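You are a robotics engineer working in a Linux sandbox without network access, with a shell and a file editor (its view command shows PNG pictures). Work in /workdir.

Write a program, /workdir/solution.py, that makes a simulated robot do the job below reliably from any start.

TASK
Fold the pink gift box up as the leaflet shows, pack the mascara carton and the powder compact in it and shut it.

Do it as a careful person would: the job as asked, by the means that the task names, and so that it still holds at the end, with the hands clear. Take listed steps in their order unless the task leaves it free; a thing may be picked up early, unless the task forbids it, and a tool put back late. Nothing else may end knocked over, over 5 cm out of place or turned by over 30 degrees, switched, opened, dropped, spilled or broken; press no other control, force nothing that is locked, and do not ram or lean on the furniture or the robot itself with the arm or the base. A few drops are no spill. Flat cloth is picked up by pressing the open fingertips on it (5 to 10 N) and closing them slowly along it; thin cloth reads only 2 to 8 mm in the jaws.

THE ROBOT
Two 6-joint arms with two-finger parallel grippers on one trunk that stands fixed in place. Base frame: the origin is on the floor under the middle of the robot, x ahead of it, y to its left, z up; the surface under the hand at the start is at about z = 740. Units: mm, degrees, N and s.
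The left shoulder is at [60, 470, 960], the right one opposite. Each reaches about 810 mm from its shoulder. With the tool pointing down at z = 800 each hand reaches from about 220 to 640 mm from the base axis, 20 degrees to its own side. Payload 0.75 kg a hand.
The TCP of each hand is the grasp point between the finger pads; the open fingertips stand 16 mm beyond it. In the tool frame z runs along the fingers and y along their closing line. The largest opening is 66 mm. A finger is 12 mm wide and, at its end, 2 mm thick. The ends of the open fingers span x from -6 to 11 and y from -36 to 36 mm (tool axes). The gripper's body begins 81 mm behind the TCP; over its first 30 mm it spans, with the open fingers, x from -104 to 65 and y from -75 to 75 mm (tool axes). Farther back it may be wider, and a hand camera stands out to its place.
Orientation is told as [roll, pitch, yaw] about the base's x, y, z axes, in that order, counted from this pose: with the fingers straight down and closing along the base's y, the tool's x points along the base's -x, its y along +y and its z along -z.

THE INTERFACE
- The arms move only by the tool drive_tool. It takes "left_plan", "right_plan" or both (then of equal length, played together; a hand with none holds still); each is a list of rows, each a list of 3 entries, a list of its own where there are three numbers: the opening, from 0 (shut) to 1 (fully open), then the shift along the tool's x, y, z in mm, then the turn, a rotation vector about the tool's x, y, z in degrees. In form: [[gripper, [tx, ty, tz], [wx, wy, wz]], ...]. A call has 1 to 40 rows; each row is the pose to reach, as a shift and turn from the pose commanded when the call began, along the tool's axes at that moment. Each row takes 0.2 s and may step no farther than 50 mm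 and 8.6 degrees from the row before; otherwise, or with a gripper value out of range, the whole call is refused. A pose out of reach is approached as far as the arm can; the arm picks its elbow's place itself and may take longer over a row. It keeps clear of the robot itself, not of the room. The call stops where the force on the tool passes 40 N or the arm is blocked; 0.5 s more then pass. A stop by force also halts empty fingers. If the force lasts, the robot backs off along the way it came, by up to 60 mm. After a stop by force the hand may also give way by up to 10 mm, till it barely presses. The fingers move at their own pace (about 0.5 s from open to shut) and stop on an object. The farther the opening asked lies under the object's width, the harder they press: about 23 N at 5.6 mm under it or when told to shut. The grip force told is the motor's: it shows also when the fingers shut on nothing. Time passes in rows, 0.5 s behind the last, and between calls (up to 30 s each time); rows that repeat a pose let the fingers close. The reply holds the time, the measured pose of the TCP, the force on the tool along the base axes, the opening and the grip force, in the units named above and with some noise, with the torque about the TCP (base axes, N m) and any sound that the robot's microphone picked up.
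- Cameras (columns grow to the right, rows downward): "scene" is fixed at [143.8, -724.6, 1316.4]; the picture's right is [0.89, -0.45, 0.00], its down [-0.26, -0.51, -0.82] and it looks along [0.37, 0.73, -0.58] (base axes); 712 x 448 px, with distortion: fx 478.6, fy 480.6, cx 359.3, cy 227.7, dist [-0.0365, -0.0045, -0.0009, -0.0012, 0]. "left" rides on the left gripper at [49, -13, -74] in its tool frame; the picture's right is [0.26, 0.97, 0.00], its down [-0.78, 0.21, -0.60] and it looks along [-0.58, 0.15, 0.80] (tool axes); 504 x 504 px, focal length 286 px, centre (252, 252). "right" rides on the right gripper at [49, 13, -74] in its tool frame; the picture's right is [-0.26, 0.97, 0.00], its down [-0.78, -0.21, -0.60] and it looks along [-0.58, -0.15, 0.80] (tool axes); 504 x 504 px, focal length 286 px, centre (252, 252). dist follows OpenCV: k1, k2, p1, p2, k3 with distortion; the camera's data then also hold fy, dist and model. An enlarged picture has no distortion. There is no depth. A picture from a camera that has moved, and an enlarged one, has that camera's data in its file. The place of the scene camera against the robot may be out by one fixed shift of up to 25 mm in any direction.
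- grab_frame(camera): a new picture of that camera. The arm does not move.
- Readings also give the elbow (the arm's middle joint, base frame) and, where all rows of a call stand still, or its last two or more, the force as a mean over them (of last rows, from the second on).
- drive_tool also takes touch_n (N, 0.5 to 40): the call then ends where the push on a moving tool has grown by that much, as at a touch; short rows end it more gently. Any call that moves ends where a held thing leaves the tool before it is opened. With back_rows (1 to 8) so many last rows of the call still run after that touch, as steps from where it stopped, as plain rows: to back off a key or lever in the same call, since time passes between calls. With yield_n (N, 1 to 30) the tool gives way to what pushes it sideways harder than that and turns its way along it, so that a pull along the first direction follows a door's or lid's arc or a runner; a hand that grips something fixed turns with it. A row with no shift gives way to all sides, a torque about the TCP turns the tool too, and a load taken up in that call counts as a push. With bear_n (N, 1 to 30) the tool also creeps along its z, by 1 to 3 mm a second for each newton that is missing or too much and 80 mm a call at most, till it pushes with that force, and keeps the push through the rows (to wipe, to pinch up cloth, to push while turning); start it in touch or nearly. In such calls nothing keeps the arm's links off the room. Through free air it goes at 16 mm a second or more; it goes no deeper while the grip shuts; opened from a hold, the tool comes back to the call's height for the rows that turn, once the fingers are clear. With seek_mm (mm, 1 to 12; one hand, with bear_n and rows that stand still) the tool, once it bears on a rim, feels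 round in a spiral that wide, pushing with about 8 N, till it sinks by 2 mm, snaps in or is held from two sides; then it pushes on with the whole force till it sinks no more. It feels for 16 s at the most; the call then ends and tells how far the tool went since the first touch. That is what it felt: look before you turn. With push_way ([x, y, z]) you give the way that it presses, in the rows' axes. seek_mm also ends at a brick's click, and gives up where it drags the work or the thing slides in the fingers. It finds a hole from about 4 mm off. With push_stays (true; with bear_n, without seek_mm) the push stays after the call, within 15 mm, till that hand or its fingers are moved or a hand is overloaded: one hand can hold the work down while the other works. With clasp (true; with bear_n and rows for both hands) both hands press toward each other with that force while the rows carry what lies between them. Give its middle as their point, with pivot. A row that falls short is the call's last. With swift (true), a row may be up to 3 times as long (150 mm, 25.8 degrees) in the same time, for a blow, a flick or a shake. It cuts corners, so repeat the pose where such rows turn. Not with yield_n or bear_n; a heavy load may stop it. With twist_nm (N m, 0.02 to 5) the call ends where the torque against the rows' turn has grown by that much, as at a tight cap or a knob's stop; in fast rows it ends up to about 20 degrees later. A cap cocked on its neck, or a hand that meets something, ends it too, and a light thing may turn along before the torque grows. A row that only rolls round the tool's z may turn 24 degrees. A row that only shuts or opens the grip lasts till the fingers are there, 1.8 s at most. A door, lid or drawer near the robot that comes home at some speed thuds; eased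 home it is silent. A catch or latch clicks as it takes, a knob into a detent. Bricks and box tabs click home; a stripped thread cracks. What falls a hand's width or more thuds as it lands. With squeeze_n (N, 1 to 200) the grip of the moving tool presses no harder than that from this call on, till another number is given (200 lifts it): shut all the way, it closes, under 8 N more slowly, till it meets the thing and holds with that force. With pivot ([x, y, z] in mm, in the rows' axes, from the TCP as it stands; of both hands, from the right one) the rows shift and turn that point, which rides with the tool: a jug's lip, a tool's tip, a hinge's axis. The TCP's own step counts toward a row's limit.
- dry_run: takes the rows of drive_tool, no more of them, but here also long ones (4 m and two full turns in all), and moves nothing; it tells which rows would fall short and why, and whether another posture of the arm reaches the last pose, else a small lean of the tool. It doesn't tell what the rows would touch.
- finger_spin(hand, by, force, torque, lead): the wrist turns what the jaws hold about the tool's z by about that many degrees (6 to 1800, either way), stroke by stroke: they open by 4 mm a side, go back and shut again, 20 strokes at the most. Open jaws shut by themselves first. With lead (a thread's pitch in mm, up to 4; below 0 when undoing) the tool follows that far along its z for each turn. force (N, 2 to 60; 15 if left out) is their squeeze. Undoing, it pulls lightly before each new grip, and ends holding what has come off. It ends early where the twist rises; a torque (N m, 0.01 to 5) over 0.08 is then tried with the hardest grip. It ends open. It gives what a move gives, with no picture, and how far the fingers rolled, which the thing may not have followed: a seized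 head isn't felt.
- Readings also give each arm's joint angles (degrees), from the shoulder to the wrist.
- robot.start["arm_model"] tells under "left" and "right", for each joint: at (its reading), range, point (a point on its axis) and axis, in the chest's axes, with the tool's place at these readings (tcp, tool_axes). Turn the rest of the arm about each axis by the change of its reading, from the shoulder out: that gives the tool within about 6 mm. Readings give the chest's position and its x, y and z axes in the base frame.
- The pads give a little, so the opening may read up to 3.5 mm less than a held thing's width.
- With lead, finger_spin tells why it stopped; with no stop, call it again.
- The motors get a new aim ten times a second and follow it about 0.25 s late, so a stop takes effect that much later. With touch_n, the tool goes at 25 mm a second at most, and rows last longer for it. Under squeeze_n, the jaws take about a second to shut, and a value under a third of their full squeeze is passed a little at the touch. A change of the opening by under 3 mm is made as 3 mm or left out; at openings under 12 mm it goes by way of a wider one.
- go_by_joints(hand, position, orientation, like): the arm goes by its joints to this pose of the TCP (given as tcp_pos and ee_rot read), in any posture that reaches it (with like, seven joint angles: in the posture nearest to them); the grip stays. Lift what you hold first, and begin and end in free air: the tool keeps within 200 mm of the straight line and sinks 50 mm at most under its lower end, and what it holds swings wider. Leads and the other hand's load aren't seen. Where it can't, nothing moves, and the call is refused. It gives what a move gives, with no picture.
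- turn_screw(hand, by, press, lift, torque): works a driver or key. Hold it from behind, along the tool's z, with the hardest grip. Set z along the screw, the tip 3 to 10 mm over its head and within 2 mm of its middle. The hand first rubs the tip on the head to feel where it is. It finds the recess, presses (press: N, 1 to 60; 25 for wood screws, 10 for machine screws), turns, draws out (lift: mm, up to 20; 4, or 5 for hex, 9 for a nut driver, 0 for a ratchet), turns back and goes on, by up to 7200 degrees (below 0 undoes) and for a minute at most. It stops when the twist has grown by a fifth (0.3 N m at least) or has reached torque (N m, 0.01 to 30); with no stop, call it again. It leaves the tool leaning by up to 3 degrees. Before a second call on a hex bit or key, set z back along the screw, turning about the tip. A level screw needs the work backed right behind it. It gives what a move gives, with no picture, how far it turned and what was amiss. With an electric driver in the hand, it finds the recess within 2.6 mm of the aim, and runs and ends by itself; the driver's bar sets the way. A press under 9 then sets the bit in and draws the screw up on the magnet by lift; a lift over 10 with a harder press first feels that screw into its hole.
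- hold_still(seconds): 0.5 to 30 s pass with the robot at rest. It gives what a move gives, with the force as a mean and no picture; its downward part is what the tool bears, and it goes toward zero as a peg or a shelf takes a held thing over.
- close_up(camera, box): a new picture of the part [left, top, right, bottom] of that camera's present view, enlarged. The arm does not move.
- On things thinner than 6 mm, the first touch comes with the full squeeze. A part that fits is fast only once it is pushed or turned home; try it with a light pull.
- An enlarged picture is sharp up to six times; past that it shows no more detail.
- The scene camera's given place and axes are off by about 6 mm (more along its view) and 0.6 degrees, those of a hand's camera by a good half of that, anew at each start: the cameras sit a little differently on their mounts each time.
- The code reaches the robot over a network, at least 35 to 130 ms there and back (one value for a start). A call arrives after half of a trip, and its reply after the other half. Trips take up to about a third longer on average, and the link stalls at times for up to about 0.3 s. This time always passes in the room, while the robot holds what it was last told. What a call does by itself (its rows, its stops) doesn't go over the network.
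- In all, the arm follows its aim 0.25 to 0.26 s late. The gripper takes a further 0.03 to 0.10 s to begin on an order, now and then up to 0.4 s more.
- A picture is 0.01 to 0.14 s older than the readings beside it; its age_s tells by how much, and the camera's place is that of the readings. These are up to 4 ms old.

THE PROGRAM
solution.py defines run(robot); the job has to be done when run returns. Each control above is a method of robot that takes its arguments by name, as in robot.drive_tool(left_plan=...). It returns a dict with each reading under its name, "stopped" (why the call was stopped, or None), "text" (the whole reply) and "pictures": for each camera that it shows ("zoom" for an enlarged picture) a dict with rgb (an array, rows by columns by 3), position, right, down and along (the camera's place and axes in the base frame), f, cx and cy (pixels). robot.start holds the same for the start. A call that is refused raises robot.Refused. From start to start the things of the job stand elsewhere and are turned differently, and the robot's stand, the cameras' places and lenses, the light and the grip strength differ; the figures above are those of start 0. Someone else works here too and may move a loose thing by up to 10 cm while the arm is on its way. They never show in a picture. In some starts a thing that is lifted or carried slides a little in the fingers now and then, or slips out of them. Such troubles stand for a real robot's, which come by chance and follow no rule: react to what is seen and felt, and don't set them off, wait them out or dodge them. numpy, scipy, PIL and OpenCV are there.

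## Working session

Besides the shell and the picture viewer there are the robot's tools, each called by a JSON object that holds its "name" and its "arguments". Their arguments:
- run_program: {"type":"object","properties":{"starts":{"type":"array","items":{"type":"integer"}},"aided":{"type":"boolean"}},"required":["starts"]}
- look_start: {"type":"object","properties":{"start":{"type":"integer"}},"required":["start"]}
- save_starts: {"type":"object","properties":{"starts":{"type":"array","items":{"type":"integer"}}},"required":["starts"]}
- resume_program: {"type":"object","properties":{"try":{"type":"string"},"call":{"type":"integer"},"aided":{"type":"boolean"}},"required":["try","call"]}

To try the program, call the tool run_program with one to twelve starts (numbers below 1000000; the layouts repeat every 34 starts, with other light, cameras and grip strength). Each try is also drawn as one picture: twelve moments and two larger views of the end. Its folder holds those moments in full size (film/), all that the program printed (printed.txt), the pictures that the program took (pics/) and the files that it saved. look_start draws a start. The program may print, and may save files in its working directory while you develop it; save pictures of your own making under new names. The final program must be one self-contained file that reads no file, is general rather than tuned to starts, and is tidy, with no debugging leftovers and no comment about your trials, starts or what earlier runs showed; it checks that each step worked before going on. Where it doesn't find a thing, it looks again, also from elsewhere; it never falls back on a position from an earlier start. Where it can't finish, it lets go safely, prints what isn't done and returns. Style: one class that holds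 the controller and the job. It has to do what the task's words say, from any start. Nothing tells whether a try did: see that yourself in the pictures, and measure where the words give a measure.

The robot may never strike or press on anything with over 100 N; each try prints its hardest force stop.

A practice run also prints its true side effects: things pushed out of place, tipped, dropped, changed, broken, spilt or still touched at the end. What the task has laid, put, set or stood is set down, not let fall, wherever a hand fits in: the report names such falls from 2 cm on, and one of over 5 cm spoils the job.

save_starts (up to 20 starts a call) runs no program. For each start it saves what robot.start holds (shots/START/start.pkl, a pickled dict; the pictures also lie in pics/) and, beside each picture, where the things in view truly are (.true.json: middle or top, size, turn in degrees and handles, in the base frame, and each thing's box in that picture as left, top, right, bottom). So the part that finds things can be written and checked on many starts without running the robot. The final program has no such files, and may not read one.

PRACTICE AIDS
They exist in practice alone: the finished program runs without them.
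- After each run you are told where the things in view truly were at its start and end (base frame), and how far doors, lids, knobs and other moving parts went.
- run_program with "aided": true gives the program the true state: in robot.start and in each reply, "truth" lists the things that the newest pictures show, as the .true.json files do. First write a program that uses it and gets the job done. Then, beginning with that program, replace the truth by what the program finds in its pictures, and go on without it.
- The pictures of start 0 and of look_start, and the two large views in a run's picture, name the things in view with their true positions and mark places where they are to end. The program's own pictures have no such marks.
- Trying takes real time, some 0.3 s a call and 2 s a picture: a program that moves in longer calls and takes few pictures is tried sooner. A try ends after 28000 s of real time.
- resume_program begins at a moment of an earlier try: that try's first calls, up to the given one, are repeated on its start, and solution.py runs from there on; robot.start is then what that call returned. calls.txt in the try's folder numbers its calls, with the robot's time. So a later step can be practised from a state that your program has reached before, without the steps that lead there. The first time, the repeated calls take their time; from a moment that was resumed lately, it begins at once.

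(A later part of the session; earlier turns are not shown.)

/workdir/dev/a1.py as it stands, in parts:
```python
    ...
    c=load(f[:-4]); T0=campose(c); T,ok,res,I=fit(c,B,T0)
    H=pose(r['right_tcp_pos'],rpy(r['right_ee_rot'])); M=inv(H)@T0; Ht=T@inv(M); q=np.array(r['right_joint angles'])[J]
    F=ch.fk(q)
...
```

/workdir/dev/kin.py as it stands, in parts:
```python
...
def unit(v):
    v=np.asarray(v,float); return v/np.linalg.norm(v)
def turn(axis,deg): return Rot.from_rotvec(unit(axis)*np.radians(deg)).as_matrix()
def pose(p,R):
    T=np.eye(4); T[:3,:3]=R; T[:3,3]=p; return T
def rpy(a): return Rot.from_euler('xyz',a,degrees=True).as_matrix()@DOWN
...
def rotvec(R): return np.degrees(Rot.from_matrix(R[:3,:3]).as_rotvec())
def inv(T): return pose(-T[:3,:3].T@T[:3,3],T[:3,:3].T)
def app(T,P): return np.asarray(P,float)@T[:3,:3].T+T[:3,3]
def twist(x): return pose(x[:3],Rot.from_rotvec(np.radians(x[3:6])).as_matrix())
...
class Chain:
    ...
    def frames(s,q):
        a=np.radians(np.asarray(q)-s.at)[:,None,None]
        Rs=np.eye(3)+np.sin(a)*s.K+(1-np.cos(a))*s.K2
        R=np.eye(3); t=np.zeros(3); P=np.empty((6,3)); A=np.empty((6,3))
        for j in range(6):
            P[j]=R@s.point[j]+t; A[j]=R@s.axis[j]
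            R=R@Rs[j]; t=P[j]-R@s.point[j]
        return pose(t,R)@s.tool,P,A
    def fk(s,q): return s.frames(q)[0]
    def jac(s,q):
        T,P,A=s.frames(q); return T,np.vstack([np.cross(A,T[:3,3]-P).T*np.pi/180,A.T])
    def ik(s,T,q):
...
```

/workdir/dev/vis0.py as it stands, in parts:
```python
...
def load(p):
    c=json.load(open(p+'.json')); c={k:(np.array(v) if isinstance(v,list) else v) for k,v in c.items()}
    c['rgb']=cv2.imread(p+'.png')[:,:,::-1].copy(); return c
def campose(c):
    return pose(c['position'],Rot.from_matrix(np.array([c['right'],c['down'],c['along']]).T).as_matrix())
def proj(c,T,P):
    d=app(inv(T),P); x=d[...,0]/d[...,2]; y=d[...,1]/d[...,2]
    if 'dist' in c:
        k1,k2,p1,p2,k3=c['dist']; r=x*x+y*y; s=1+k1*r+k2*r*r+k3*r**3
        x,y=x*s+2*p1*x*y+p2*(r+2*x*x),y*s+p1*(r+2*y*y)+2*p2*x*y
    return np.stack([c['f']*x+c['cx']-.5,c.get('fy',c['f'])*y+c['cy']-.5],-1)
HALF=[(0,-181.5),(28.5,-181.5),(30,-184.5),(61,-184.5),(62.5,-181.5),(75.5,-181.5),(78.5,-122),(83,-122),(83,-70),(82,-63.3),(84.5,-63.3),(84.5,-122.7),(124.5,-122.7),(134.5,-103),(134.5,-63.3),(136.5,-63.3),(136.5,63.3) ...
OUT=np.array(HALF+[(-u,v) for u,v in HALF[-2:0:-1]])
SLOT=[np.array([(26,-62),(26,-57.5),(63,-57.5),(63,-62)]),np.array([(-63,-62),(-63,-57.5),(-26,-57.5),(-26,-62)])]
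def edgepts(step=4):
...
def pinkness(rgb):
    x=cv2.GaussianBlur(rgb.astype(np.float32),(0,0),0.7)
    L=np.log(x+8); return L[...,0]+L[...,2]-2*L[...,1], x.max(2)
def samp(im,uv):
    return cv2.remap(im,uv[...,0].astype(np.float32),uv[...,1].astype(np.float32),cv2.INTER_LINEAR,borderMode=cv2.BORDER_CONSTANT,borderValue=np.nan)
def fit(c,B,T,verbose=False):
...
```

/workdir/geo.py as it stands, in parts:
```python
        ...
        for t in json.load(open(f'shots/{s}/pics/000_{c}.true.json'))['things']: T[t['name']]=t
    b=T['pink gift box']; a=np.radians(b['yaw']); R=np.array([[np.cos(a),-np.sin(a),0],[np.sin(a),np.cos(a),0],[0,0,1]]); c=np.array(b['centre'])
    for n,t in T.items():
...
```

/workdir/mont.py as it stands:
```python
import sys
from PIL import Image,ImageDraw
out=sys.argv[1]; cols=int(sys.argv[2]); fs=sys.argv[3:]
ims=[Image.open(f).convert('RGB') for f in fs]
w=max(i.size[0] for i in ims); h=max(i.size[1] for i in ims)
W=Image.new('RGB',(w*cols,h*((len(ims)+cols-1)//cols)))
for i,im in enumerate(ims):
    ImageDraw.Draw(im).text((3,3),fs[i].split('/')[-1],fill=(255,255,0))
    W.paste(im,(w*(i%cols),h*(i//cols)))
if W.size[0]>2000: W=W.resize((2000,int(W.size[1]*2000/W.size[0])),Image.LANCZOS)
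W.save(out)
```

```bash
cd /workdir/dev; cat > a2.py <<'E'
from vis0 import *
import pickle,glob
np.set_printoptions(precision=2,suppress=True,linewidth=200)
for s in (11,14,31):
  log=pickle.load(open(f'../runs/005_start{s}/log.pkl','rb'))
  st=pickle.load(open(f'../shots/{s}/start.pkl','rb'))
  for hand in ('left','right'):
    ch=Chain(st['arm_model'][hand]); prev=None; rows=[]
    for h,T,r,p in log:
        if h!=hand: continue
        H=pose(r[h+'_tcp_pos'],rpy(r[h+'_ee_rot'])); q0=np.array(r[h+'_joint angles'])[J]; q=ch.ik(H,q0)[0]; qc=ch.ik(T,q)[0]
        if prev is not None:
            ql=ch.ik(prev@twist(np.r_[(inv(prev)@T)[:3,3],rotvec(inv(prev)@T)]*0.9),qc)[0]
            rows.append(np.r_[qc-q,qc-ql,q])
            if s==11 and hand=='right': print(qc-q,qc-ql,q.round(0))
        prev=T
    R=np.array(rows)
    o=[]
    for j in range(6):
        up=R[R[:,6+j]>.5,j]; dn=R[R[:,6+j]<-.5,j]; o.append('%.2f(%.2f)/%.2f(%.2f)'%(np.median(up),up.std(),np.median(dn),dn.std()))
    print(s,hand,*o)
E
python3 a2.py; cd ..; python3 mont.py pics/m.png 3 $(ls runs/005_start11/pics/*_left.png | tail -6)
```

```text
11 left 0.13(0.11)/-0.18(0.09) -0.22(0.17)/-2.37(0.37) 0.03(0.21)/-1.07(0.36) 0.25(0.18)/-0.13(0.27) 0.37(0.25)/-0.30(0.18) 0.25(0.25)/-0.30(0.15)
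[ 0.1  -0.14 -1.11  0.25  0.31 -0.25] [ 1.79  5.28 -4.53  2.99 -1.4  -8.92] [ 56.  21. 108.  17.  37. -38.]
[ 0.13 -0.13 -0.8  -0.03  0.16  0.29] [ 0.83  0.81 -1.31 -3.92  0.65 16.74] [ 62.  25. 104.   2.  26. 105.]
[-0.32 -2.14 -0.71  0.25  0.09  0.33] [-1.67 -0.56 -0.09  2.04  2.41  1.57] [ 47.  19. 103.  31.  52. 110.]
[ 0.18 -0.04 -0.95 -0.41  0.07  0.32] [ 1.73  3.59 -4.78 -4.76  2.47  3.32] [ 69.  42.  72. -24.  50. 159.]
[-0.24 -2.47  0.01  0.31  0.49 -0.29] [ -1.64  -1.06   2.66  11.38   0.96 -11.57] [ 56.  25. 108.  51.  24.  89.]
[ 0.13 -2.11  0.22 -0.32 -0.31 -0.28] [  1.69  -1.92   5.54  -6.25  -6.18 -12.76] [ 68.  66.  27. -23.  89. -17.]
[-0.22 -2.79  0.31  0.32 -0.43 -0.15] [-0.49 -2.97  5.11  2.89 -4.79  5.04] [61. 36. 77.  8. 55. 43.]
[-0.19 -1.88  0.04  0.22  0.2  -0.05] [-2.02  0.47  0.99  4.18  1.65 -5.58] [ 41.  30.  98.  56.  48. -16.]
[-0.01 -0.78  0.03  0.02 -0.22 -0.26] [ 2.36  2.1  -4.44 -4.67  3.93 -0.31] [66. 39. 62. -7. 72. 10.]
[-0.24 -2.41  0.07  0.41 -0.45  0.2 ] [-1.11 -1.38  3.36  2.82 -2.65  1.85] [55. 24. 97. 16. 48. 38.]
[ 0.13 -0.37 -0.41  0.14 -0.49 -0.15] [ 0.41  0.62 -0.68  0.07 -0.69  9.39] [ 58.  30.  90.  21.  45. 128.]
[ 0.14 -2.56  0.02 -0.07 -0.11 -0.06] [ -0.01  -0.53   0.98   0.26  -1.2  -11.76] [60. 28. 95. 15. 37. 19.]
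[ 0.15 -2.53  0.12 -0.31  0.02 -0.09] [ 0.65 -0.36  0.68 -3.11 -0.12 -2.47] [ 66.  26.  95. -16.  43.  -6.]
[ 0.24 -0.49  0.   -0.52 -0.21  0.88] [ 0.32 -0.05  0.98 -0.7  -2.63 16.62] [ 63.  26.  95.   1.  33. 136.]
[-0.12 -0.23 -0.75 -0.45  0.14  0.02] [-0.    0.47 -1.46 -2.14  2.3  -7.43] [57. 32. 75. -5. 68. 51.]
[-0.08 -0.55 -0.61 -0.03  0.08  0.48] [-0.3  -0.06 -0.27  1.77  0.42  8.71] [ 56.  39.  58.   7.  89. 139.]
[-0.07 -2.33  0.13  0.26 -0.4  -0.14] [ -1.24   0.28   1.93   6.89  -4.07 -15.36] [54. 31. 91. 18. 34. 40.]
[ 0.3  -0.11 -0.96 -0.32  0.52  0.35] [ 0.9   1.19 -2.37 -0.99  4.15  2.26] [ 65.  34.  75. -10.  69.  82.]
[-0.1  -2.56  0.02  0.03 -0.16  0.49] [-0.64 -0.47  2.48  4.06 -3.09  1.31] [ 57.  33.  92.  23.  47. 107.]
[ 0.09 -0.68 -0.35 -0.22 -0.57 -0.17] [  0.49   0.1   -0.04  -3.71  -1.36 -10.55] [ 59.  53.  47. -12.  85.  10.]
[-0.12 -2.37  0.28  0.07 -0.57 -0.08] [-0.19 -2.36  4.34  4.2  -3.68 -5.16] [ 59.  20. 109.  10.  35. -16.]
[-0.03 -0.2  -0.11  0.13  0.29 -0.07] [ 0.66  0.14  0.26 -0.68 -2.14 15.46] [ 58.  21. 110.  30.  23. 108.]
[-0.03 -1.22 -0.24 -0.17  0.45 -0.09] [ -4.42  -3.07  -0.12  -3.51   3.22 -10.86] [ 21. -17. 121.   0.  77.  21.]
[ 0.05 -0.35 -0.61 -0.07  0.39 -0.12] [ 1.83  4.42 -4.73  0.    0.32  1.83] [51. 21. 94.  0. 66. 52.]
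[-0.02 -0.44 -0.4   0.26 -0.12 -0.53] [ 0.   -0.    0.   -0.01 -0.01 -9.  ] [ 52.  21.  94.  -0.  66. -38.]
[ 0.02 -0.52 -0.27 -0.02  0.01  0.33] [ 0.   -0.    0.01 -0.01 -0.01 18.01] [ 52.  21.  94.   0.  66. 141.]
[ 0.03 -0.54 -0.24 -0.03 -0.   -0.36] [ 0.    0.   -0.   -0.    0.01 -9.  ] [52. 21. 94.  0. 66. 52.]
[ 0.05 -0.52 -0.1   0.06 -0.1  -0.48] [ 0.   -0.    0.   -0.01 -0.01 -9.  ] [ 52.  21.  94.  -0.  66. -38.]
[ 0.05 -0.57 -0.03 -0.1  -0.25  0.48] [ 0.   -0.    0.01 -0.01 -0.01 18.01] [ 52.  21.  94.   0.  66. 141.]
11 right 0.13(0.10)/-0.19(0.10) -0.14(0.24)/-2.39(0.44) 0.07(0.11)/-0.77(0.34) 0.25(0.13)/-0.31(0.20) 0.16(0.23)/-0.35(0.29) 0.32(0.29)/-0.16(0.16)
14 left 0.16(0.08)/-0.15(0.06) -0.28(0.16)/-2.56(0.42) 0.04(0.18)/-0.81(0.23) 0.20(0.20)/-0.14(0.20) 0.11(0.23)/-0.19(0.20) 0.29(0.34)/-0.14(0.19)
14 right 0.15(0.06)/-0.14(0.10) -0.29(0.15)/-2.18(0.43) 0.08(0.18)/-0.81(0.23) 0.28(0.16)/-0.03(0.24) 0.22(0.23)/-0.18(0.20) 0.16(0.18)/-0.25(0.15)
31 left 0.19(0.08)/-0.07(0.13) -0.31(0.21)/-2.50(0.34) 0.06(0.18)/-0.63(0.49) 0.19(0.33)/-0.07(0.22) 0.24(0.31)/-0.21(0.34) 0.29(0.22)/-0.11(0.32)
31 right 0.22(0.07)/-0.18(0.11) -0.29(0.15)/-2.19(0.40) 0.01(0.30)/-0.83(0.23) 0.18(0.20)/-0.09(0.23) 0.20(0.25)/-0.36(0.25) 0.29(0.19)/-0.22(0.28)
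```

View /workdir/pics/m.png

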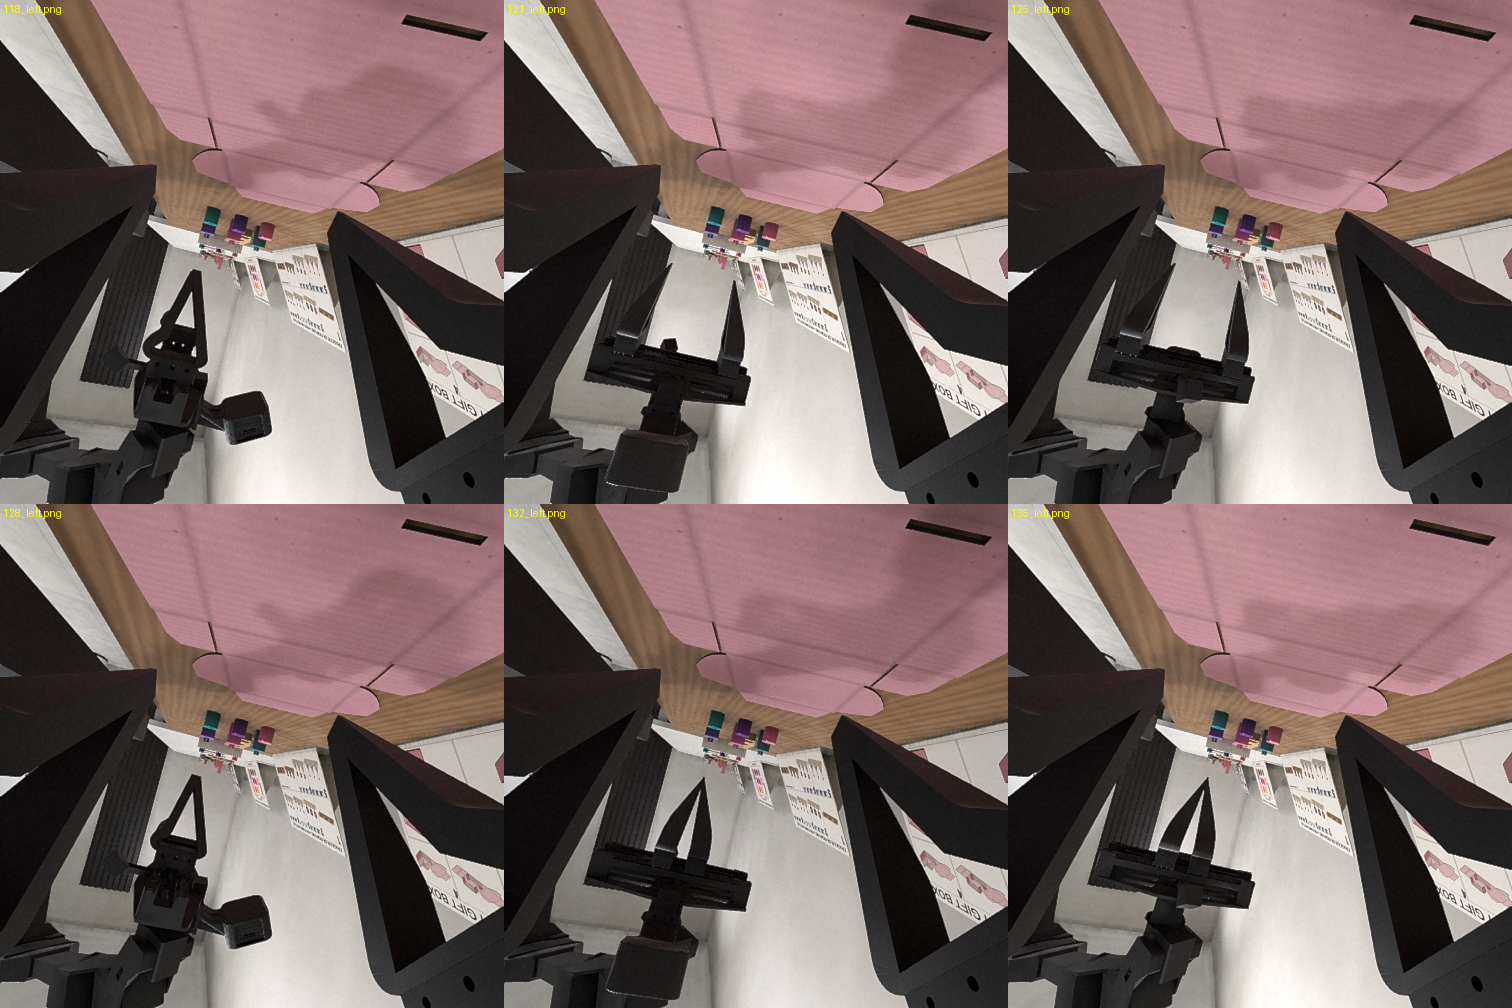

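```bash
cd /workdir/dev; cat > a3.py <<'E'
from vis0 import *
import pickle
log=pickle.load(open(f'../runs/005_start11/log.pkl','rb'))
L=[e for e in log if e[3] is not None][-6:]
outs=[]
for i,(h,T,r,c) in enumerate(L):
    if i not in (0,2,5): continue
    H=pose(r['right_tcp_pos'],rpy(r['right_ee_rot'])); S=3
    a,z=np.meshgrid(np.arange(-140,110,1/S),np.arange(-200,50,1/S))
    P=np.stack([a,0*a+(33 if i==0 else 0),z],-1) if i%3==0 else np.stack([0*a,a,z],-1)
    uv=proj(c,campose(c),app(H,P)).astype(np.float32)
    im=cv2.remap(c['rgb'],uv[...,0],uv[...,1],cv2.INTER_CUBIC); im=(255*(im/255.)**.6).astype(np.uint8)
    for k in range(-140,110,20): cv2.line(im,((k+140)*S,0),((k+140)*S,2000),(0,200,0) if k else (255,0,0),1); cv2.putText(im,str(k),((k+140)*S,12),0,.4,(0,0,255))
    for k in range(-200,50,20): cv2.line(im,(0,(k+200)*S),(2000,(k+200)*S),(0,200,0) if k else (255,0,0),1); cv2.putText(im,str(k),(0,(k+200)*S),0,.4,(0,0,255))
    outs.append(im)
cv2.imwrite('../pics/m.png',np.hstack(outs)[:,:,::-1])
E
python3 a3.py
```

```text
(no output)
```

View /workdir/pics/m.png

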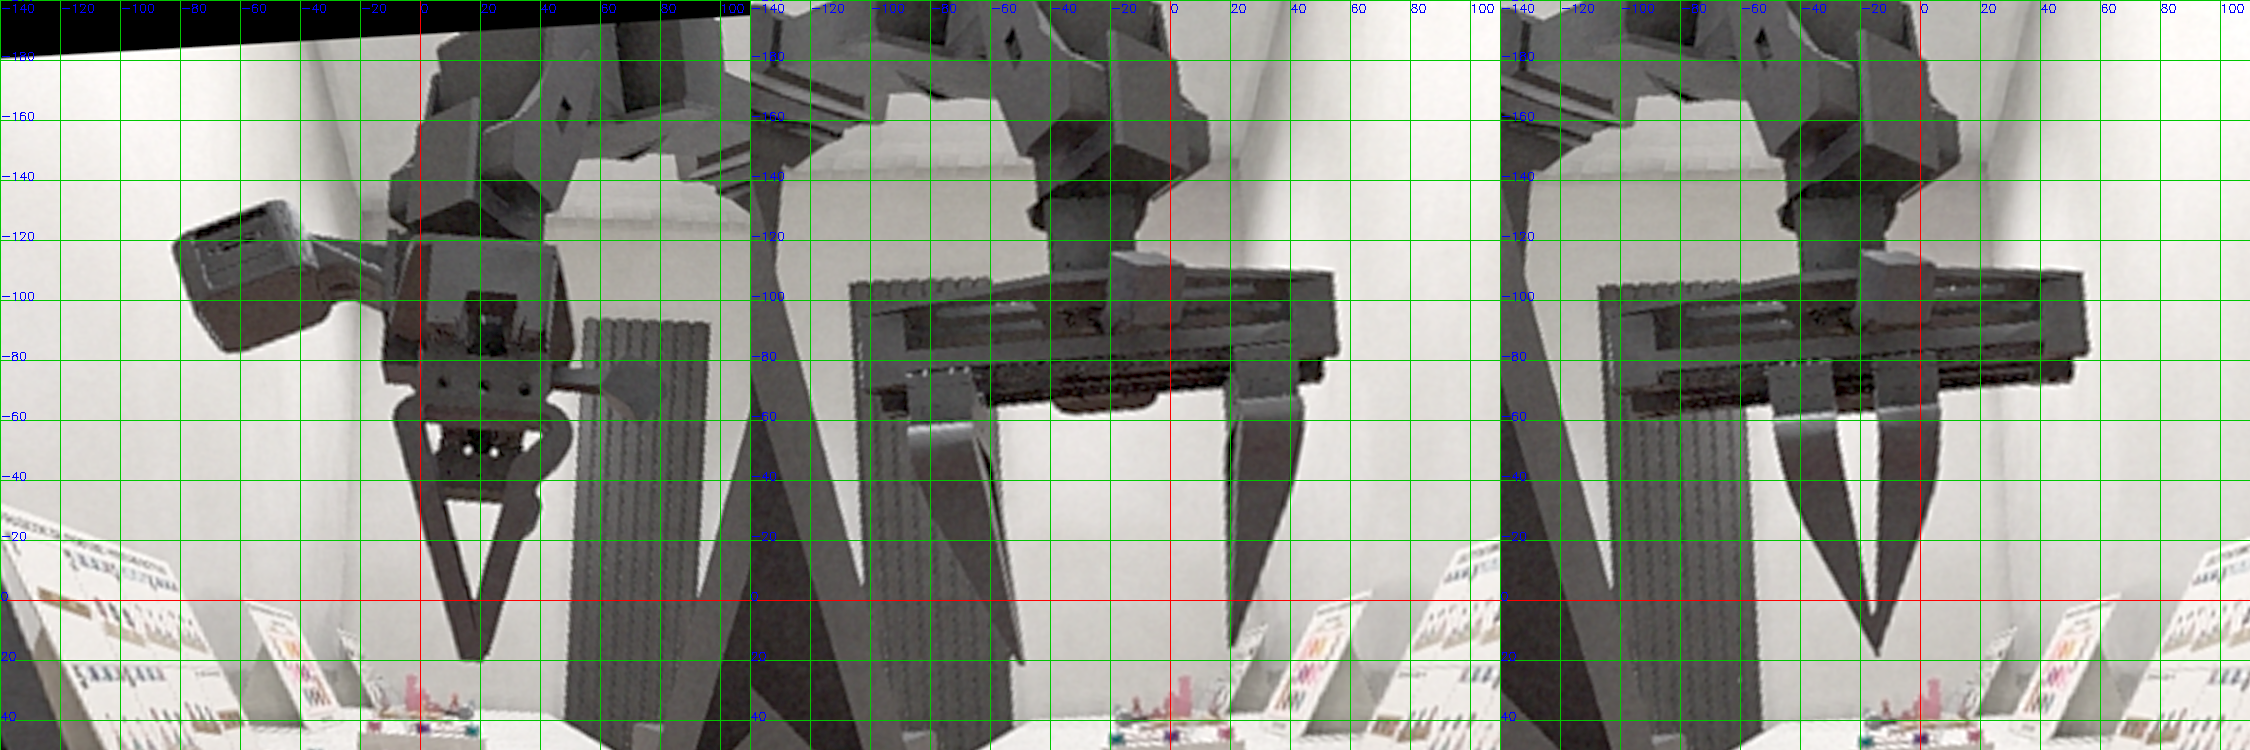

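```bash
cd /workdir/dev; cat > a4.py <<'E'
from vis0 import *
import vis0,pickle,collections
np.set_printoptions(precision=2,suppress=True,linewidth=200)
def fine(c,B,T,step=3):
    pk,br=pinkness(c['rgb']); P0,N0,I=edgepts(step); P=app(B,P0); N=N0@B[:3,:3].T
    dark=cv2.morphologyEx((br<60).astype(np.uint8),cv2.MORPH_OPEN,np.ones((11,11))); dark=cv2.dilate(dark,np.ones((7,7)))
    bl=cv2.GaussianBlur(c['rgb'][...,2].astype(np.float32),(0,0),.6); bl[dark>0]=np.nan
    for rad in (4,3,2.5):
        uv=proj(c,T,P); t=proj(c,T,P+np.cross(N,[0,0,1]))-uv; n=np.c_[t[:,1],-t[:,0]]; n/=np.linalg.norm(n,axis=1)[:,None]
        sc=((proj(c,T,P+N)-uv)*n).sum(1); n*=np.sign(sc)[:,None]; sc=abs(sc)
        s=np.arange(-rad-.75,rad+.76,.125); pr=samp(bl,uv[:,None]+n[:,None]*s[None,:,None])
        g=(pr[:,:-12]-pr[:,12:]); s=s[6:-6]; good=np.isfinite(g).all(1); g=np.nan_to_num(g); k=g.argmax(1); gm=g.max(1)
        w=np.clip(g-0.6*gm[:,None],0,None)+1e-9; off=(w*s).sum(1)/w.sum(1)
        ok=good&(gm>18)&(app(inv(T),P)[:,2]>20)&(k>0)&(k<len(s)-1); tgt=uv+n*off[:,None]
        f=lambda x:((proj(c,T@twist(x),P[ok])-tgt[ok])*n[ok]).sum(1)
        r=least_squares(f,np.zeros(6),loss='cauchy',f_scale=.4); T=T@twist(r.x)
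    return T,P0[ok],N0[ok],tgt[ok],n[ok],sc[ok],-r.fun,I[ok]
if __name__=='__main__':
  D=[]
  for s in (11,14,31):
    log=pickle.load(open(f'../runs/005_start{s}/log.pkl','rb'))
    for h,T,r,c in [e for e in log if e[3] is not None][:44]:
        b=[t for t in r['truth'] if t['name']=='pink gift box']
        if b: B=pose(b[0]['centre'][:2]+[743],turn([0,0,1],b[0]['yaw']))
        try:
            T1,ok,res,I=fit(c,B,campose(c)); o=fine(c,B,T1)
        except Exception as e: print('fail'); continue
        if len(o[1])>80 and np.median(abs(o[6]))<.6 and np.linalg.norm(o[0][:3,3]-c['position'])<30: D.append((s,h,T,r,{k:v for k,v in c.items() if k!='rgb'},B,o))
        else: print('bad',s,h,len(o[1]),np.median(abs(o[6])))
  pickle.dump(D,open('cal.pkl','wb'))
  E=collections.defaultdict(list); n=len(OUT)
  for d in D:
    T,P,N,tg,nn,sc,res,I=d[6]
    for p,i,r_,s_ in zip(P,I,res,sc):
        if s_>.9:
            j=i if i<len(HALF)-1 else (n-1-i if i<100 else 100+(i%100 if i%2 else 2-i%100)); E[j].append((r_/s_,p[0],p[1]))
  for j in sorted(E):
    a=np.array(E[j]); m=len(a); 
    if j<100: 
        A,Bq=np.array(HALF[j]),np.array(HALF[j+1]); t=((np.c_[abs(a[:,1]),a[:,2]]-A)@(Bq-A))/((Bq-A)@(Bq-A))
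        print(j,HALF[j],HALF[j+1],m,np.array([np.median(a[(t>=lo)&(t<lo+.34),0]) if ((t>=lo)&(t<lo+.34)).any() else 99 for lo in (0,.33,.66)]))
    else: print(j,m,np.median(a[:,0]).round(2))
E
python3 a4.py
```

```text
0 (0, -181.5) (28.5, -181.5) 380 [-0.08 -0.07 -0.07]
1 (28.5, -181.5) (30, -184.5) 66 [99.    0.75 99.  ]
2 (30, -184.5) (61, -184.5) 308 [-0.14 -0.1  -0.14]
3 (61, -184.5) (62.5, -181.5) 46 [99.   -0.47 99.  ]
4 (62.5, -181.5) (75.5, -181.5) 119 [-0.09 -0.11 -0.1 ]
5 (75.5, -181.5) (78.5, -122) 1259 [0.24 0.35 0.37]
6 (78.5, -122) (83, -122) 95 [99.   -0.07 99.  ]
7 (83, -122) (83, -70) 1821 [-0.12 -0.11 -0.14]
8 (83, -70) (82, -63.3) 267 [-0.74 99.   -0.27]
10 (84.5, -63.3) (84.5, -122.7) 2073 [-0.12 -0.18 -0.19]
11 (84.5, -122.7) (124.5, -122.7) 964 [0.22 0.22 0.21]
12 (124.5, -122.7) (134.5, -103) 290 [ 0.08  0.06 -0.02]
13 (134.5, -103) (134.5, -63.3) 774 [ 0.03  0.02 -0.06]
15 (136.5, -63.3) (136.5, 63.3) 2938 [-0.1  -0.07 -0.15]
17 (134.5, 63.3) (134.5, 103) 691 [-0.18 -0.11 -0.14]
18 (134.5, 103) (124.5, 122.7) 312 [-0.1  -0.08 -0.05]
19 (124.5, 122.7) (84.5, 122.7) 843 [0.19 0.18 0.18]
20 (84.5, 122.7) (84.5, 63.3) 2079 [ 0.01 -0.01 -0.02]
21 (84.5, 63.3) (81.3, 63.3) 142 [99.    0.37 99.  ]
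22 (81.3, 63.3) (81.3, 121.5) 2154 [0.07 0.07 0.05]
23 (81.3, 121.5) (77, 121.5) 87 [99.    0.29 99.  ]
24 (77, 121.5) (77, 127.5) 191 [ 0.3  99.    0.45]
25 (77, 127.5) (85, 129) 174 [ 0.01 99.   -0.18]
26 (85, 129) (95, 135) 258 [ 0.04 -0.06 -0.24]
27 (95, 135) (105, 146) 307 [-0.16 -0.15 -0.18]
28 (105, 146) (114, 162) 325 [-0.02  0.36  0.71]
29 (114, 162) (123, 178) 225 [0.64 0.36 0.04]
30 (123, 178) (123, 218.5) 330 [0.35 0.33 0.29]
31 (123, 218.5) (77, 236) 239 [0.1  0.39 0.5 ]
32 (77, 236) (77, 244.5) 64 [ 0.19 99.   -0.08]
33 (77, 244.5) (71.5, 244.5) 17 [99.   -1.08 99.  ]
34 (71.5, 244.5) (60, 290) 334 [0.04 0.05 0.04]
35 (60, 290) (0, 290) 68 [-0.02 -0.05  0.01]
100 190 0.16
101 2299 0.03
102 165 0.27
103 2213 -0.02
```

```bash
cd /workdir/dev; python3 - <<'E'
import re
s=open('vis0.py').read()
s=re.sub(r"HALF=\[.*\]\n","HALF=[(0,-181.4),(27.7,-181.4),(29.3,-184.4),(60.5,-184.4),(62,-181.4),(75.7,-181.4),(78.9,-122),(82.9,-122),(82.9,-72),(81.5,-66.5),(81.5,-63.3),(84.6,-63.3),(84.6,-122.9),(124.6,-122.9),(134.45,-103),(134.45,-63.3),(136.4,-63.3),(136.4,63.3),(134.45,63.3),(134.45,103),(124.6,122.9),(84.6,122.9),(84.6,63.6),(81.4,63.6),(81.4,121.7),(77.3,121.7),(77.3,127.5),(85,129.1),(95,135.2),(105,146.2),(114.7,161.6),(123.3,178),(123.3,218.6),(77.1,236.5),(77.1,243.5),(71.8,243.5),(60,290),(0,290)]\n",s,1)
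s=s.replace('(26,-62),(26,-57.5),(63,-57.5),(63,-62)','(26.2,-62),(26.2,-57.5),(62.8,-57.5),(62.8,-62)').replace('(-63,-62),(-63,-57.5),(-26,-57.5),(-26,-62)','(-62.8,-62),(-62.8,-57.5),(-26.2,-57.5),(-26.2,-62)')
open('vis0.py','w').write(s)
E
python3 a4.py >/dev/null; cat > a5.py <<'E'
from vis0 import *
import pickle
np.set_printoptions(precision=2,suppress=True,linewidth=200)
D=pickle.load(open('cal.pkl','rb'))
def grav(ch,q):
    T,P,A=ch.frames(q)
    pts=[(1,(P[1]+P[2])/2,.8),(2,P[2]*.6+P[4]*.4,.75),(5,app(T,[-8,0,-110]),.9)]
    return np.array([sum(m*9.81e-3*np.cross(p-P[j],[0,0,-1])@A[j] for k,p,m in pts if k>=j) for j in range(6)])
for s in (11,14,31):
  st=pickle.load(open(f'../shots/{s}/start.pkl','rb'))
  for hand in ('left','right'):
    ch=Chain(st['arm_model'][hand]); X=[]
    for s_,h,T,r,c,B,o in D:
        if s_!=s or h!=hand: continue
        H=pose(r[h+'_tcp_pos'],rpy(r[h+'_ee_rot'])); q=ch.ik(H,np.array(r[h+'_joint angles'])[J])[0]; qc=ch.ik(T,q)[0]
        X.append((q,qc-q,inv(H)@campose(c),o[0],grav(ch,q)))
    M=pose(np.mean([x[2][:3,3] for x in X],0),Rot.from_matrix([x[2][:3,:3] for x in X]).mean().as_matrix())
    def res(x,use):
        x=x*use; out=[]; Mt=M@twist(x[6:12]); W=pose([380,0,743],np.eye(3)); W=W@twist([x[12],x[13],0,0,0,x[14]])@inv(W)
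        for q,e,_,T,g in X:
            F=ch.fk(q+x[:6]+x[15:21]*g+x[21:27]*np.tanh(g/.05)+x[27:33]*e); Ht=W@T@inv(Mt)
            out.append(np.r_[Ht[:3,3]-F[:3,3],3*rotvec(Ht[:3,:3]@F[:3,:3].T)])
        return np.array(out)
    print(s,hand,len(X),'M',M[:3,3],np.std([x[2][:3,3] for x in X],0))
    for name,idx in (('off',range(15)),('grav',range(21)),('play',range(27)),('lag',range(33))):
        use=np.zeros(33); use[list(idx)]=1
        pri=np.r_[[3]*6,3,3,3,.5,.5,.5,1,1,.5,[1]*6,[1]*6,[1]*6]
        r=least_squares(lambda x:np.r_[res(x,use).ravel()/.5,x/pri],np.zeros(33),loss='soft_l1')
        e=res(r.x,use); print(' ',name,'rms',np.sqrt((e**2).mean(0)))
        if name in('play',): print('    off',r.x[:6],'mount',r.x[6:12],r.x[12:15],'\n    grav',r.x[15:21],'play',r.x[21:27])
        if name=='lag': print('    lag',r.x[27:])
E
python3 a5.py
```

```text
11 left 22 M [ 48.43 -13.47 -74.55] [0.17 0.14 0.16]
  off rms [0.28 0.31 0.25 0.21 0.29 0.12]
  grav rms [0.29 0.28 0.23 0.2  0.29 0.13]
  play rms [0.29 0.28 0.23 0.2  0.29 0.13]
    off [ 0.    0.13 -0.47  0.23  0.19  3.05] mount [ 2.61  2.7  -2.91  0.41  0.04 -0.1 ] [-0.17  0.35 -0.13] 
    grav [-0.    0.    0.09 -0.02  0.09 -0.  ] play [-0.    0.01 -0.05 -0.01 -0.01  0.04]
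  lag rms [0.27 0.26 0.2  0.2  0.27 0.14]
    lag [-0.08  0.01 -0.   -0.02 -0.02  0.06]
11 right 22 M [ 49.14  12.27 -74.06] [0.15 0.17 0.18]
  off rms [0.31 0.25 0.32 0.16 0.38 0.19]
  grav rms [0.32 0.25 0.32 0.16 0.37 0.19]
  play rms [0.32 0.25 0.32 0.16 0.37 0.19]
    off [ 1.32  0.26 -0.52 -0.98 -2.5  -0.9 ] mount [ 1.58 -0.31  7.5   0.33  0.1   0.  ] [1.95 5.55 0.85] 
    grav [-0.    0.    0.03  0.03  0.   -0.  ] play [ 0.    0.03 -0.06 -0.    0.02 -0.02]
  lag rms [0.31 0.26 0.22 0.18 0.38 0.18]
    lag [-0.03  0.02  0.   -0.11  0.   -0.03]
14 left 22 M [ 48.4  -13.5  -74.57] [0.14 0.18 0.19]
  off rms [1.36 0.89 0.43 0.3  0.31 0.45]
  grav rms [1.35 0.91 0.43 0.3  0.3  0.44]
  play rms [1.35 0.91 0.42 0.3  0.29 0.41]
    off [-1.42 -0.33 -0.09  6.21 -1.22  1.55] mount [-0.52 -4.48 -0.08 -0.03 -0.04 -0.06] [ 1.03 -7.82 -0.17] 
    grav [ 0.    0.01 -0.05  0.22 -0.12  0.01] play [ 0.   -0.04 -0.01 -0.01  0.02  0.19]
  lag rms [1.27 0.88 0.41 0.28 0.26 0.41]
    lag [0.08 0.01 0.02 0.26 0.02 0.1 ]
14 right 22 M [ 49.11  12.23 -74.06] [0.14 0.23 0.14]
  off rms [0.18 0.29 0.35 0.14 0.21 0.13]
  grav rms [0.17 0.29 0.26 0.15 0.21 0.13]
  play rms [0.16 0.28 0.26 0.15 0.22 0.13]
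    off [ 0.62  0.55 -0.54 -2.34  0.51  2.56] mount [-0.46  0.52  3.26  0.39 -0.34 -0.13] [-0.57 -2.34  0.3 ] 
    grav [-0.   -0.03  0.07  0.17 -0.15  0.  ] play [ 0.    0.06 -0.06 -0.01  0.04  0.08]
  lag rms [0.16 0.27 0.26 0.15 0.22 0.13]
    lag [ 0.02 -0.    0.02  0.04  0.04  0.03]
31 left 22 M [ 48.38 -13.44 -74.59] [0.14 0.16 0.15]
  off rms [0.29 0.31 0.23 0.25 0.26 0.17]
  grav rms [0.29 0.29 0.23 0.25 0.26 0.16]
  play rms [0.28 0.29 0.23 0.25 0.26 0.16]
    off [-0.2   0.13 -0.32 -0.42  1.36  1.89] mount [ 1.31 -3.47  4.26  0.1   0.   -0.09] [-1.35  2.51  0.46] 
    grav [ 0.    0.    0.04 -0.09  0.08  0.02] play [ 0.    0.01 -0.04  0.02  0.01  0.03]
  lag rms [0.28 0.28 0.23 0.25 0.27 0.16]
    lag [-0.06  0.    0.02 -0.06 -0.01 -0.06]
31 right 22 M [ 49.09  12.31 -74.08] [0.15 0.17 0.13]
  off rms [0.35 0.28 0.28 0.17 0.31 0.17]
  grav rms [0.34 0.26 0.27 0.16 0.3  0.17]
  play rms [0.35 0.25 0.28 0.16 0.28 0.17]
    off [-0.52  0.2  -0.64  1.27  0.35  1.32] mount [ 0.33  1.3  -3.94  0.32  0.02  0.05] [0.64 1.14 0.08] 
    grav [ 0.   -0.02  0.17  0.19 -0.03 -0.  ] play [ 0.    0.02 -0.07 -0.04  0.04  0.04]
  lag rms [0.35 0.25 0.23 0.16 0.28 0.17]
    lag [-0.02  0.02  0.02 -0.05 -0.02 -0.09]<stdin>:3: DeprecationWarning: 'count' is passed as positional argument
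```

```bash
cd /workdir/dev; cat > a6.py <<'E'
from vis0 import *
import pickle
np.set_printoptions(precision=3,suppress=True,linewidth=200)
def grav(ch,q):
    T,P,A=ch.frames(q)
    pts=[(1,(P[1]+P[2])/2,.8),(2,P[2]*.6+P[4]*.4,.75),(5,app(T,[-8,0,-110]),.9)]
    return np.array([sum(m*9.81e-3*np.cross(p-P[j],[0,0,-1])@A[j] for k,p,m in pts if k>=j) for j in range(6)])
X=[]
for s in (11,14,31):
  log=pickle.load(open(f'../runs/005_start{s}/log.pkl','rb'))
  st=pickle.load(open(f'../shots/{s}/start.pkl','rb'))
  for hand in ('left','right'):
    ch=Chain(st['arm_model'][hand]); prev=None
    for h,T,r,p in log:
        if h!=hand: continue
        H=pose(r[h+'_tcp_pos'],rpy(r[h+'_ee_rot'])); q0=np.array(r[h+'_joint angles'])[J]; q=ch.ik(H,q0)[0]; qc=ch.ik(T,q)[0]
        Jm=ch.jac(q)[1]; tau=Jm[:3].T@np.array(r[h+'_mean force'] if h+'_mean force' in r else r[h+'_contact_force'])*180/np.pi/1000+Jm[3:].T@r[h+'_torque']
        if prev is not None:
            ql=ch.ik(prev@twist(np.r_[(inv(prev)@T)[:3,3],rotvec(inv(prev)@T)]*0.9),qc)[0]
            X.append(np.array([qc-q,tau,grav(ch,q),qc-ql]))
        prev=T
X=np.array(X)
for j in range(6):
    e,tau,g,d=X[:,:,j].T
    A=np.c_[e,g,np.ones(len(e))]; x=np.linalg.lstsq(A,tau,rcond=None)[0]; print(j,'tau=',x,(A@x-tau).std(),'g range',g.min(),g.max())
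    for sg in (1,-1):
        m=d*sg>.5; A=np.c_[g[m],abs(d[m]),np.ones(m.sum())]; x=np.linalg.lstsq(A,e[m],rcond=None)[0]; print('   ',sg,x,(A@x-e[m]).std())
ims=[]
for s in range(12):
    st=pickle.load(open(f'../shots/{s}/start.pkl','rb')); im=st['pictures']['right']['rgb']
    ims.append(np.hstack([im[180:280,110:190],im[130:230,320:400]])); print(st['right_width'],end=' ')
cv2.imwrite('../pics/m.png',cv2.resize(np.vstack([np.hstack(ims[i:i+4]) for i in (0,4,8)]),None,fx=2.5,fy=2.5)[:,:,::-1])
E
python3 a6.py
```

```text
0 tau= [-0.406  0.    -0.041] 0.5161952770543958 g range 0.0 0.0
    1 [ 0.    -0.023  0.19 ] 0.09298966137284977
    -1 [ 0.    -0.004 -0.15 ] 0.10456340999895652
1 tau= [-0.045  0.315 -2.064] 0.8650027707730799 g range 2.849134721426222 9.567166470118467
    1 [-0.049 -0.013  0.109] 0.17477803849815046
    -1 [-0.171  0.093 -1.287] 0.2228463286863263
2 tau= [-3.671  1.005 -4.176] 1.4289106821570474 g range 2.63812817064795 3.6790231848095636
    1 [-0.017  0.006  0.116] 0.20749443547578938
    -1 [ 0.215  0.015 -1.577] 0.3560316162008025
3 tau= [ 0.106 -0.022  0.032] 0.1808677797606826 g range -0.39185155543088407 0.3259920652138744
    1 [-0.644  0.006  0.11 ] 0.19692918215853175
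    -1 [-0.42  -0.025 -0.074] 0.2144637775392134
4 tau= [ 0.885 -0.19   0.311] 1.5438707813813546 g range -0.36105205519927097 0.42399749224597094
    1 [-0.41   0.011  0.2  ] 0.25908238696598773
    -1 [-0.116 -0.028 -0.164] 0.24976557947134434
5 tau= [-0.013 -0.544  0.   ] 0.03621981225783083 g range -0.02785842453661316 0.047273765407628454
    1 [-0.107  0.017  0.107] 0.2282687875936152
    -1 [-1.049 -0.007 -0.17 ] 0.22790644804875806
66.0 66.0 66.0 65.9 66.0 65.9 66.0 65.9 66.1 66.0 66.0 66.1 
```

View /workdir/pics/m.png

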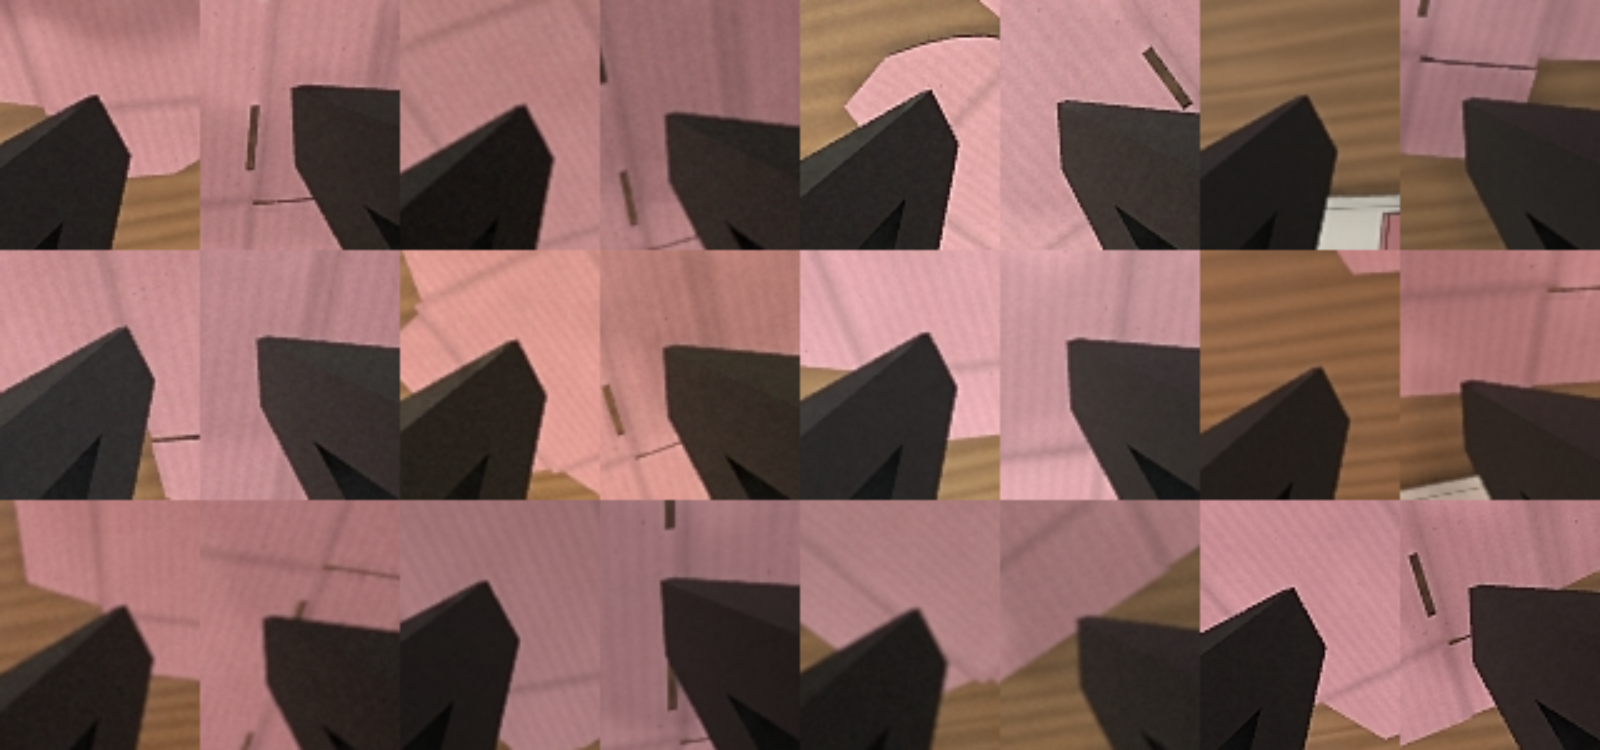

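```bash
cd /workdir/dev; cat > a7.py <<'E'
from vis0 import *
import pickle
np.set_printoptions(precision=2,suppress=True,linewidth=200)
def line(im,a,b,rad=9):
    a=np.array(a,float);b=np.array(b,float)
    for rad in (12,4,3):
        t=unit(b-a); n=np.array([t[1],-t[0]]); uv=a+(b-a)*np.linspace(.25,.8,12)[:,None]
        s=np.arange(-rad-1,rad+1.01,.125); pr=samp(im,uv[:,None]+n*s[None,:,None]); g=abs(pr[:,16:]-pr[:,:-16]); s=s[8:-8]
        w=np.clip(g-.7*g.max(1)[:,None],0,None)+1e-9; off=(w*s).sum(1)/w.sum(1) if rad<5 else s[g.argmax(1)]
        tt=np.linspace(.25,.8,12); r=least_squares(lambda x:x[0]+x[1]*tt-off,[np.median(off),0],loss='cauchy',f_scale=.3)
        a,b=a+n*r.x[0],b+n*r.x.sum()
    return a,b
def meet(l,m):
    h=np.cross(np.cross(np.r_[l[0],1],np.r_[l[1],1]),np.cross(np.r_[m[0],1],np.r_[m[1],1])); return h[:2]/h[2]
G={'right':[[(70,260),(149,218),(161,241),(145,330)],[(430,173),(346,168),(347,196),(395,285)]]}
G['left']=[[(503-u,v+3) for u,v in f] for f in G['right']]
for h in ('right','left'):
    C=[];Ms=[]
    for s in range(34):
        st=pickle.load(open(f'../shots/{s}/start.pkl','rb')); c=st['pictures'][h]; im=c['rgb'][...,0].astype(np.float32)
        Ms.append(inv(pose(st[h+'_tcp_pos'],rpy(st[h+'_ee_rot'])))@campose(c)); o=[]
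        for f in G[h]:
            L=[line(im,f[i],f[i+1]) for i in range(3)]
            a,b=meet(L[0],L[1]),meet(L[1],L[2]); o+=[a+80*unit(L[0][0]-L[0][1]),a,b,b+90*unit(L[2][1]-L[2][0])]
        C.append(o)
    C=np.array(C); m=np.median(C,0); good=abs(C-m).max((1,2))<16; m=C[good].mean(0); print(h,good.sum(),m.ravel(),'\n',C[good].std(0).ravel())
    M=pose(np.mean([x[:3,3] for x in Ms],0),Rot.from_matrix([x[:3,:3] for x in Ms]).mean().as_matrix()); print(M[:3,3],rotvec(M),c['f'])
    for i,p in enumerate(m):
        d=M[:3,:3]@[(p[0]+.5-252)/c['f'],(p[1]+.5-252)/c['f'],1]; o=M[:3,3]
        if i%4 in(1,2): print(i,o+d*(16-o[2])/d[2])
        else:
            sg=np.sign((o+d*(16-o[2])/d[2])[1]); y0,k=(34.5,.4) if i%4==0 else (33,.09)
            t=(y0+k*(16-o[2])-sg*o[1])/(sg*d[1]+k*d[2]); print(i,o+d*t)
E
python3 a7.py
```

```text
right 32 [ 82.86 253.01 153.07 214.68 165.84 238.93 147.77 327.1  424.68 173.55 345.09 166.2  346.8  195.2  388.77 274.81] 
 [6.41 4.86 6.01 3.97 5.3  4.25 6.04 4.26 5.44 6.83 5.37 5.49 5.34 4.35 6.25 4.64]
[ 49.08  12.28 -74.1 ] [-25.72 -33.36 100.8 ] 286.2
0 [ 14.91 -45.14 -10.61]
1 [  9.19 -34.7   16.  ]
2 [ -1.63 -34.77  16.  ]
3 [-10.73 -36.07 -18.13]
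4 [14.38 44.83 -9.82]
5 [ 9.58 32.96 16.  ]
6 [-0.86 32.84 16.  ]
7 [-11.64  35.71 -14.13]
left 25 [419.14 255.21 349.21 216.4  335.43 239.22 353.04 327.48  78.85 175.35 158.5  168.14 157.24 195.75 115.08 275.25] 
 [5.9  6.59 5.47 5.37 4.72 5.71 5.67 5.76 6.37 7.72 6.4  5.72 5.53 6.81 6.59 7.01]
[ 48.38 -13.51 -74.59] [-31.18 -23.98  72.42] 286.2
0 [ 12.98  44.99 -10.21]
1 [ 7.57 33.87 16.  ]
2 [-2.89 33.29 16.  ]
3 [-13.78  35.95 -16.76]
4 [ 13.8  -45.42 -11.31]
5 [  8.07 -34.01  16.  ]
6 [ -1.95 -33.76  16.  ]
7 [-10.51 -35.93 -16.53]
```

```bash
cd /workdir/dev; cat >> a6.py <<'E'
im=np.full((600,1200,3),255,np.uint8)
for j in range(6):
    e,tau,g,d=X[:,:,j].T; ox,oy=400*(j%3),300*(j//3)
    for k,(a,b,dd) in enumerate(zip(e,tau,d)): cv2.circle(im,(int(ox+10+380*(a-e.min())/np.ptp(e)),int(oy+290-280*(b-tau.min())/np.ptp(tau))),3,(255,0,0) if dd>0 else (0,0,255),-1)
    cv2.putText(im,'%d e %.2f..%.2f tau %.2f..%.2f'%(j,e.min(),e.max(),tau.min(),tau.max()),(ox+5,oy+15),0,.5,(0,0,0)); cv2.rectangle(im,(ox,oy),(ox+400,oy+300),(0,0,0))
cv2.imwrite('../pics/m.png',im)
E
python3 a6.py > /dev/null
```

```text
(no output)
```

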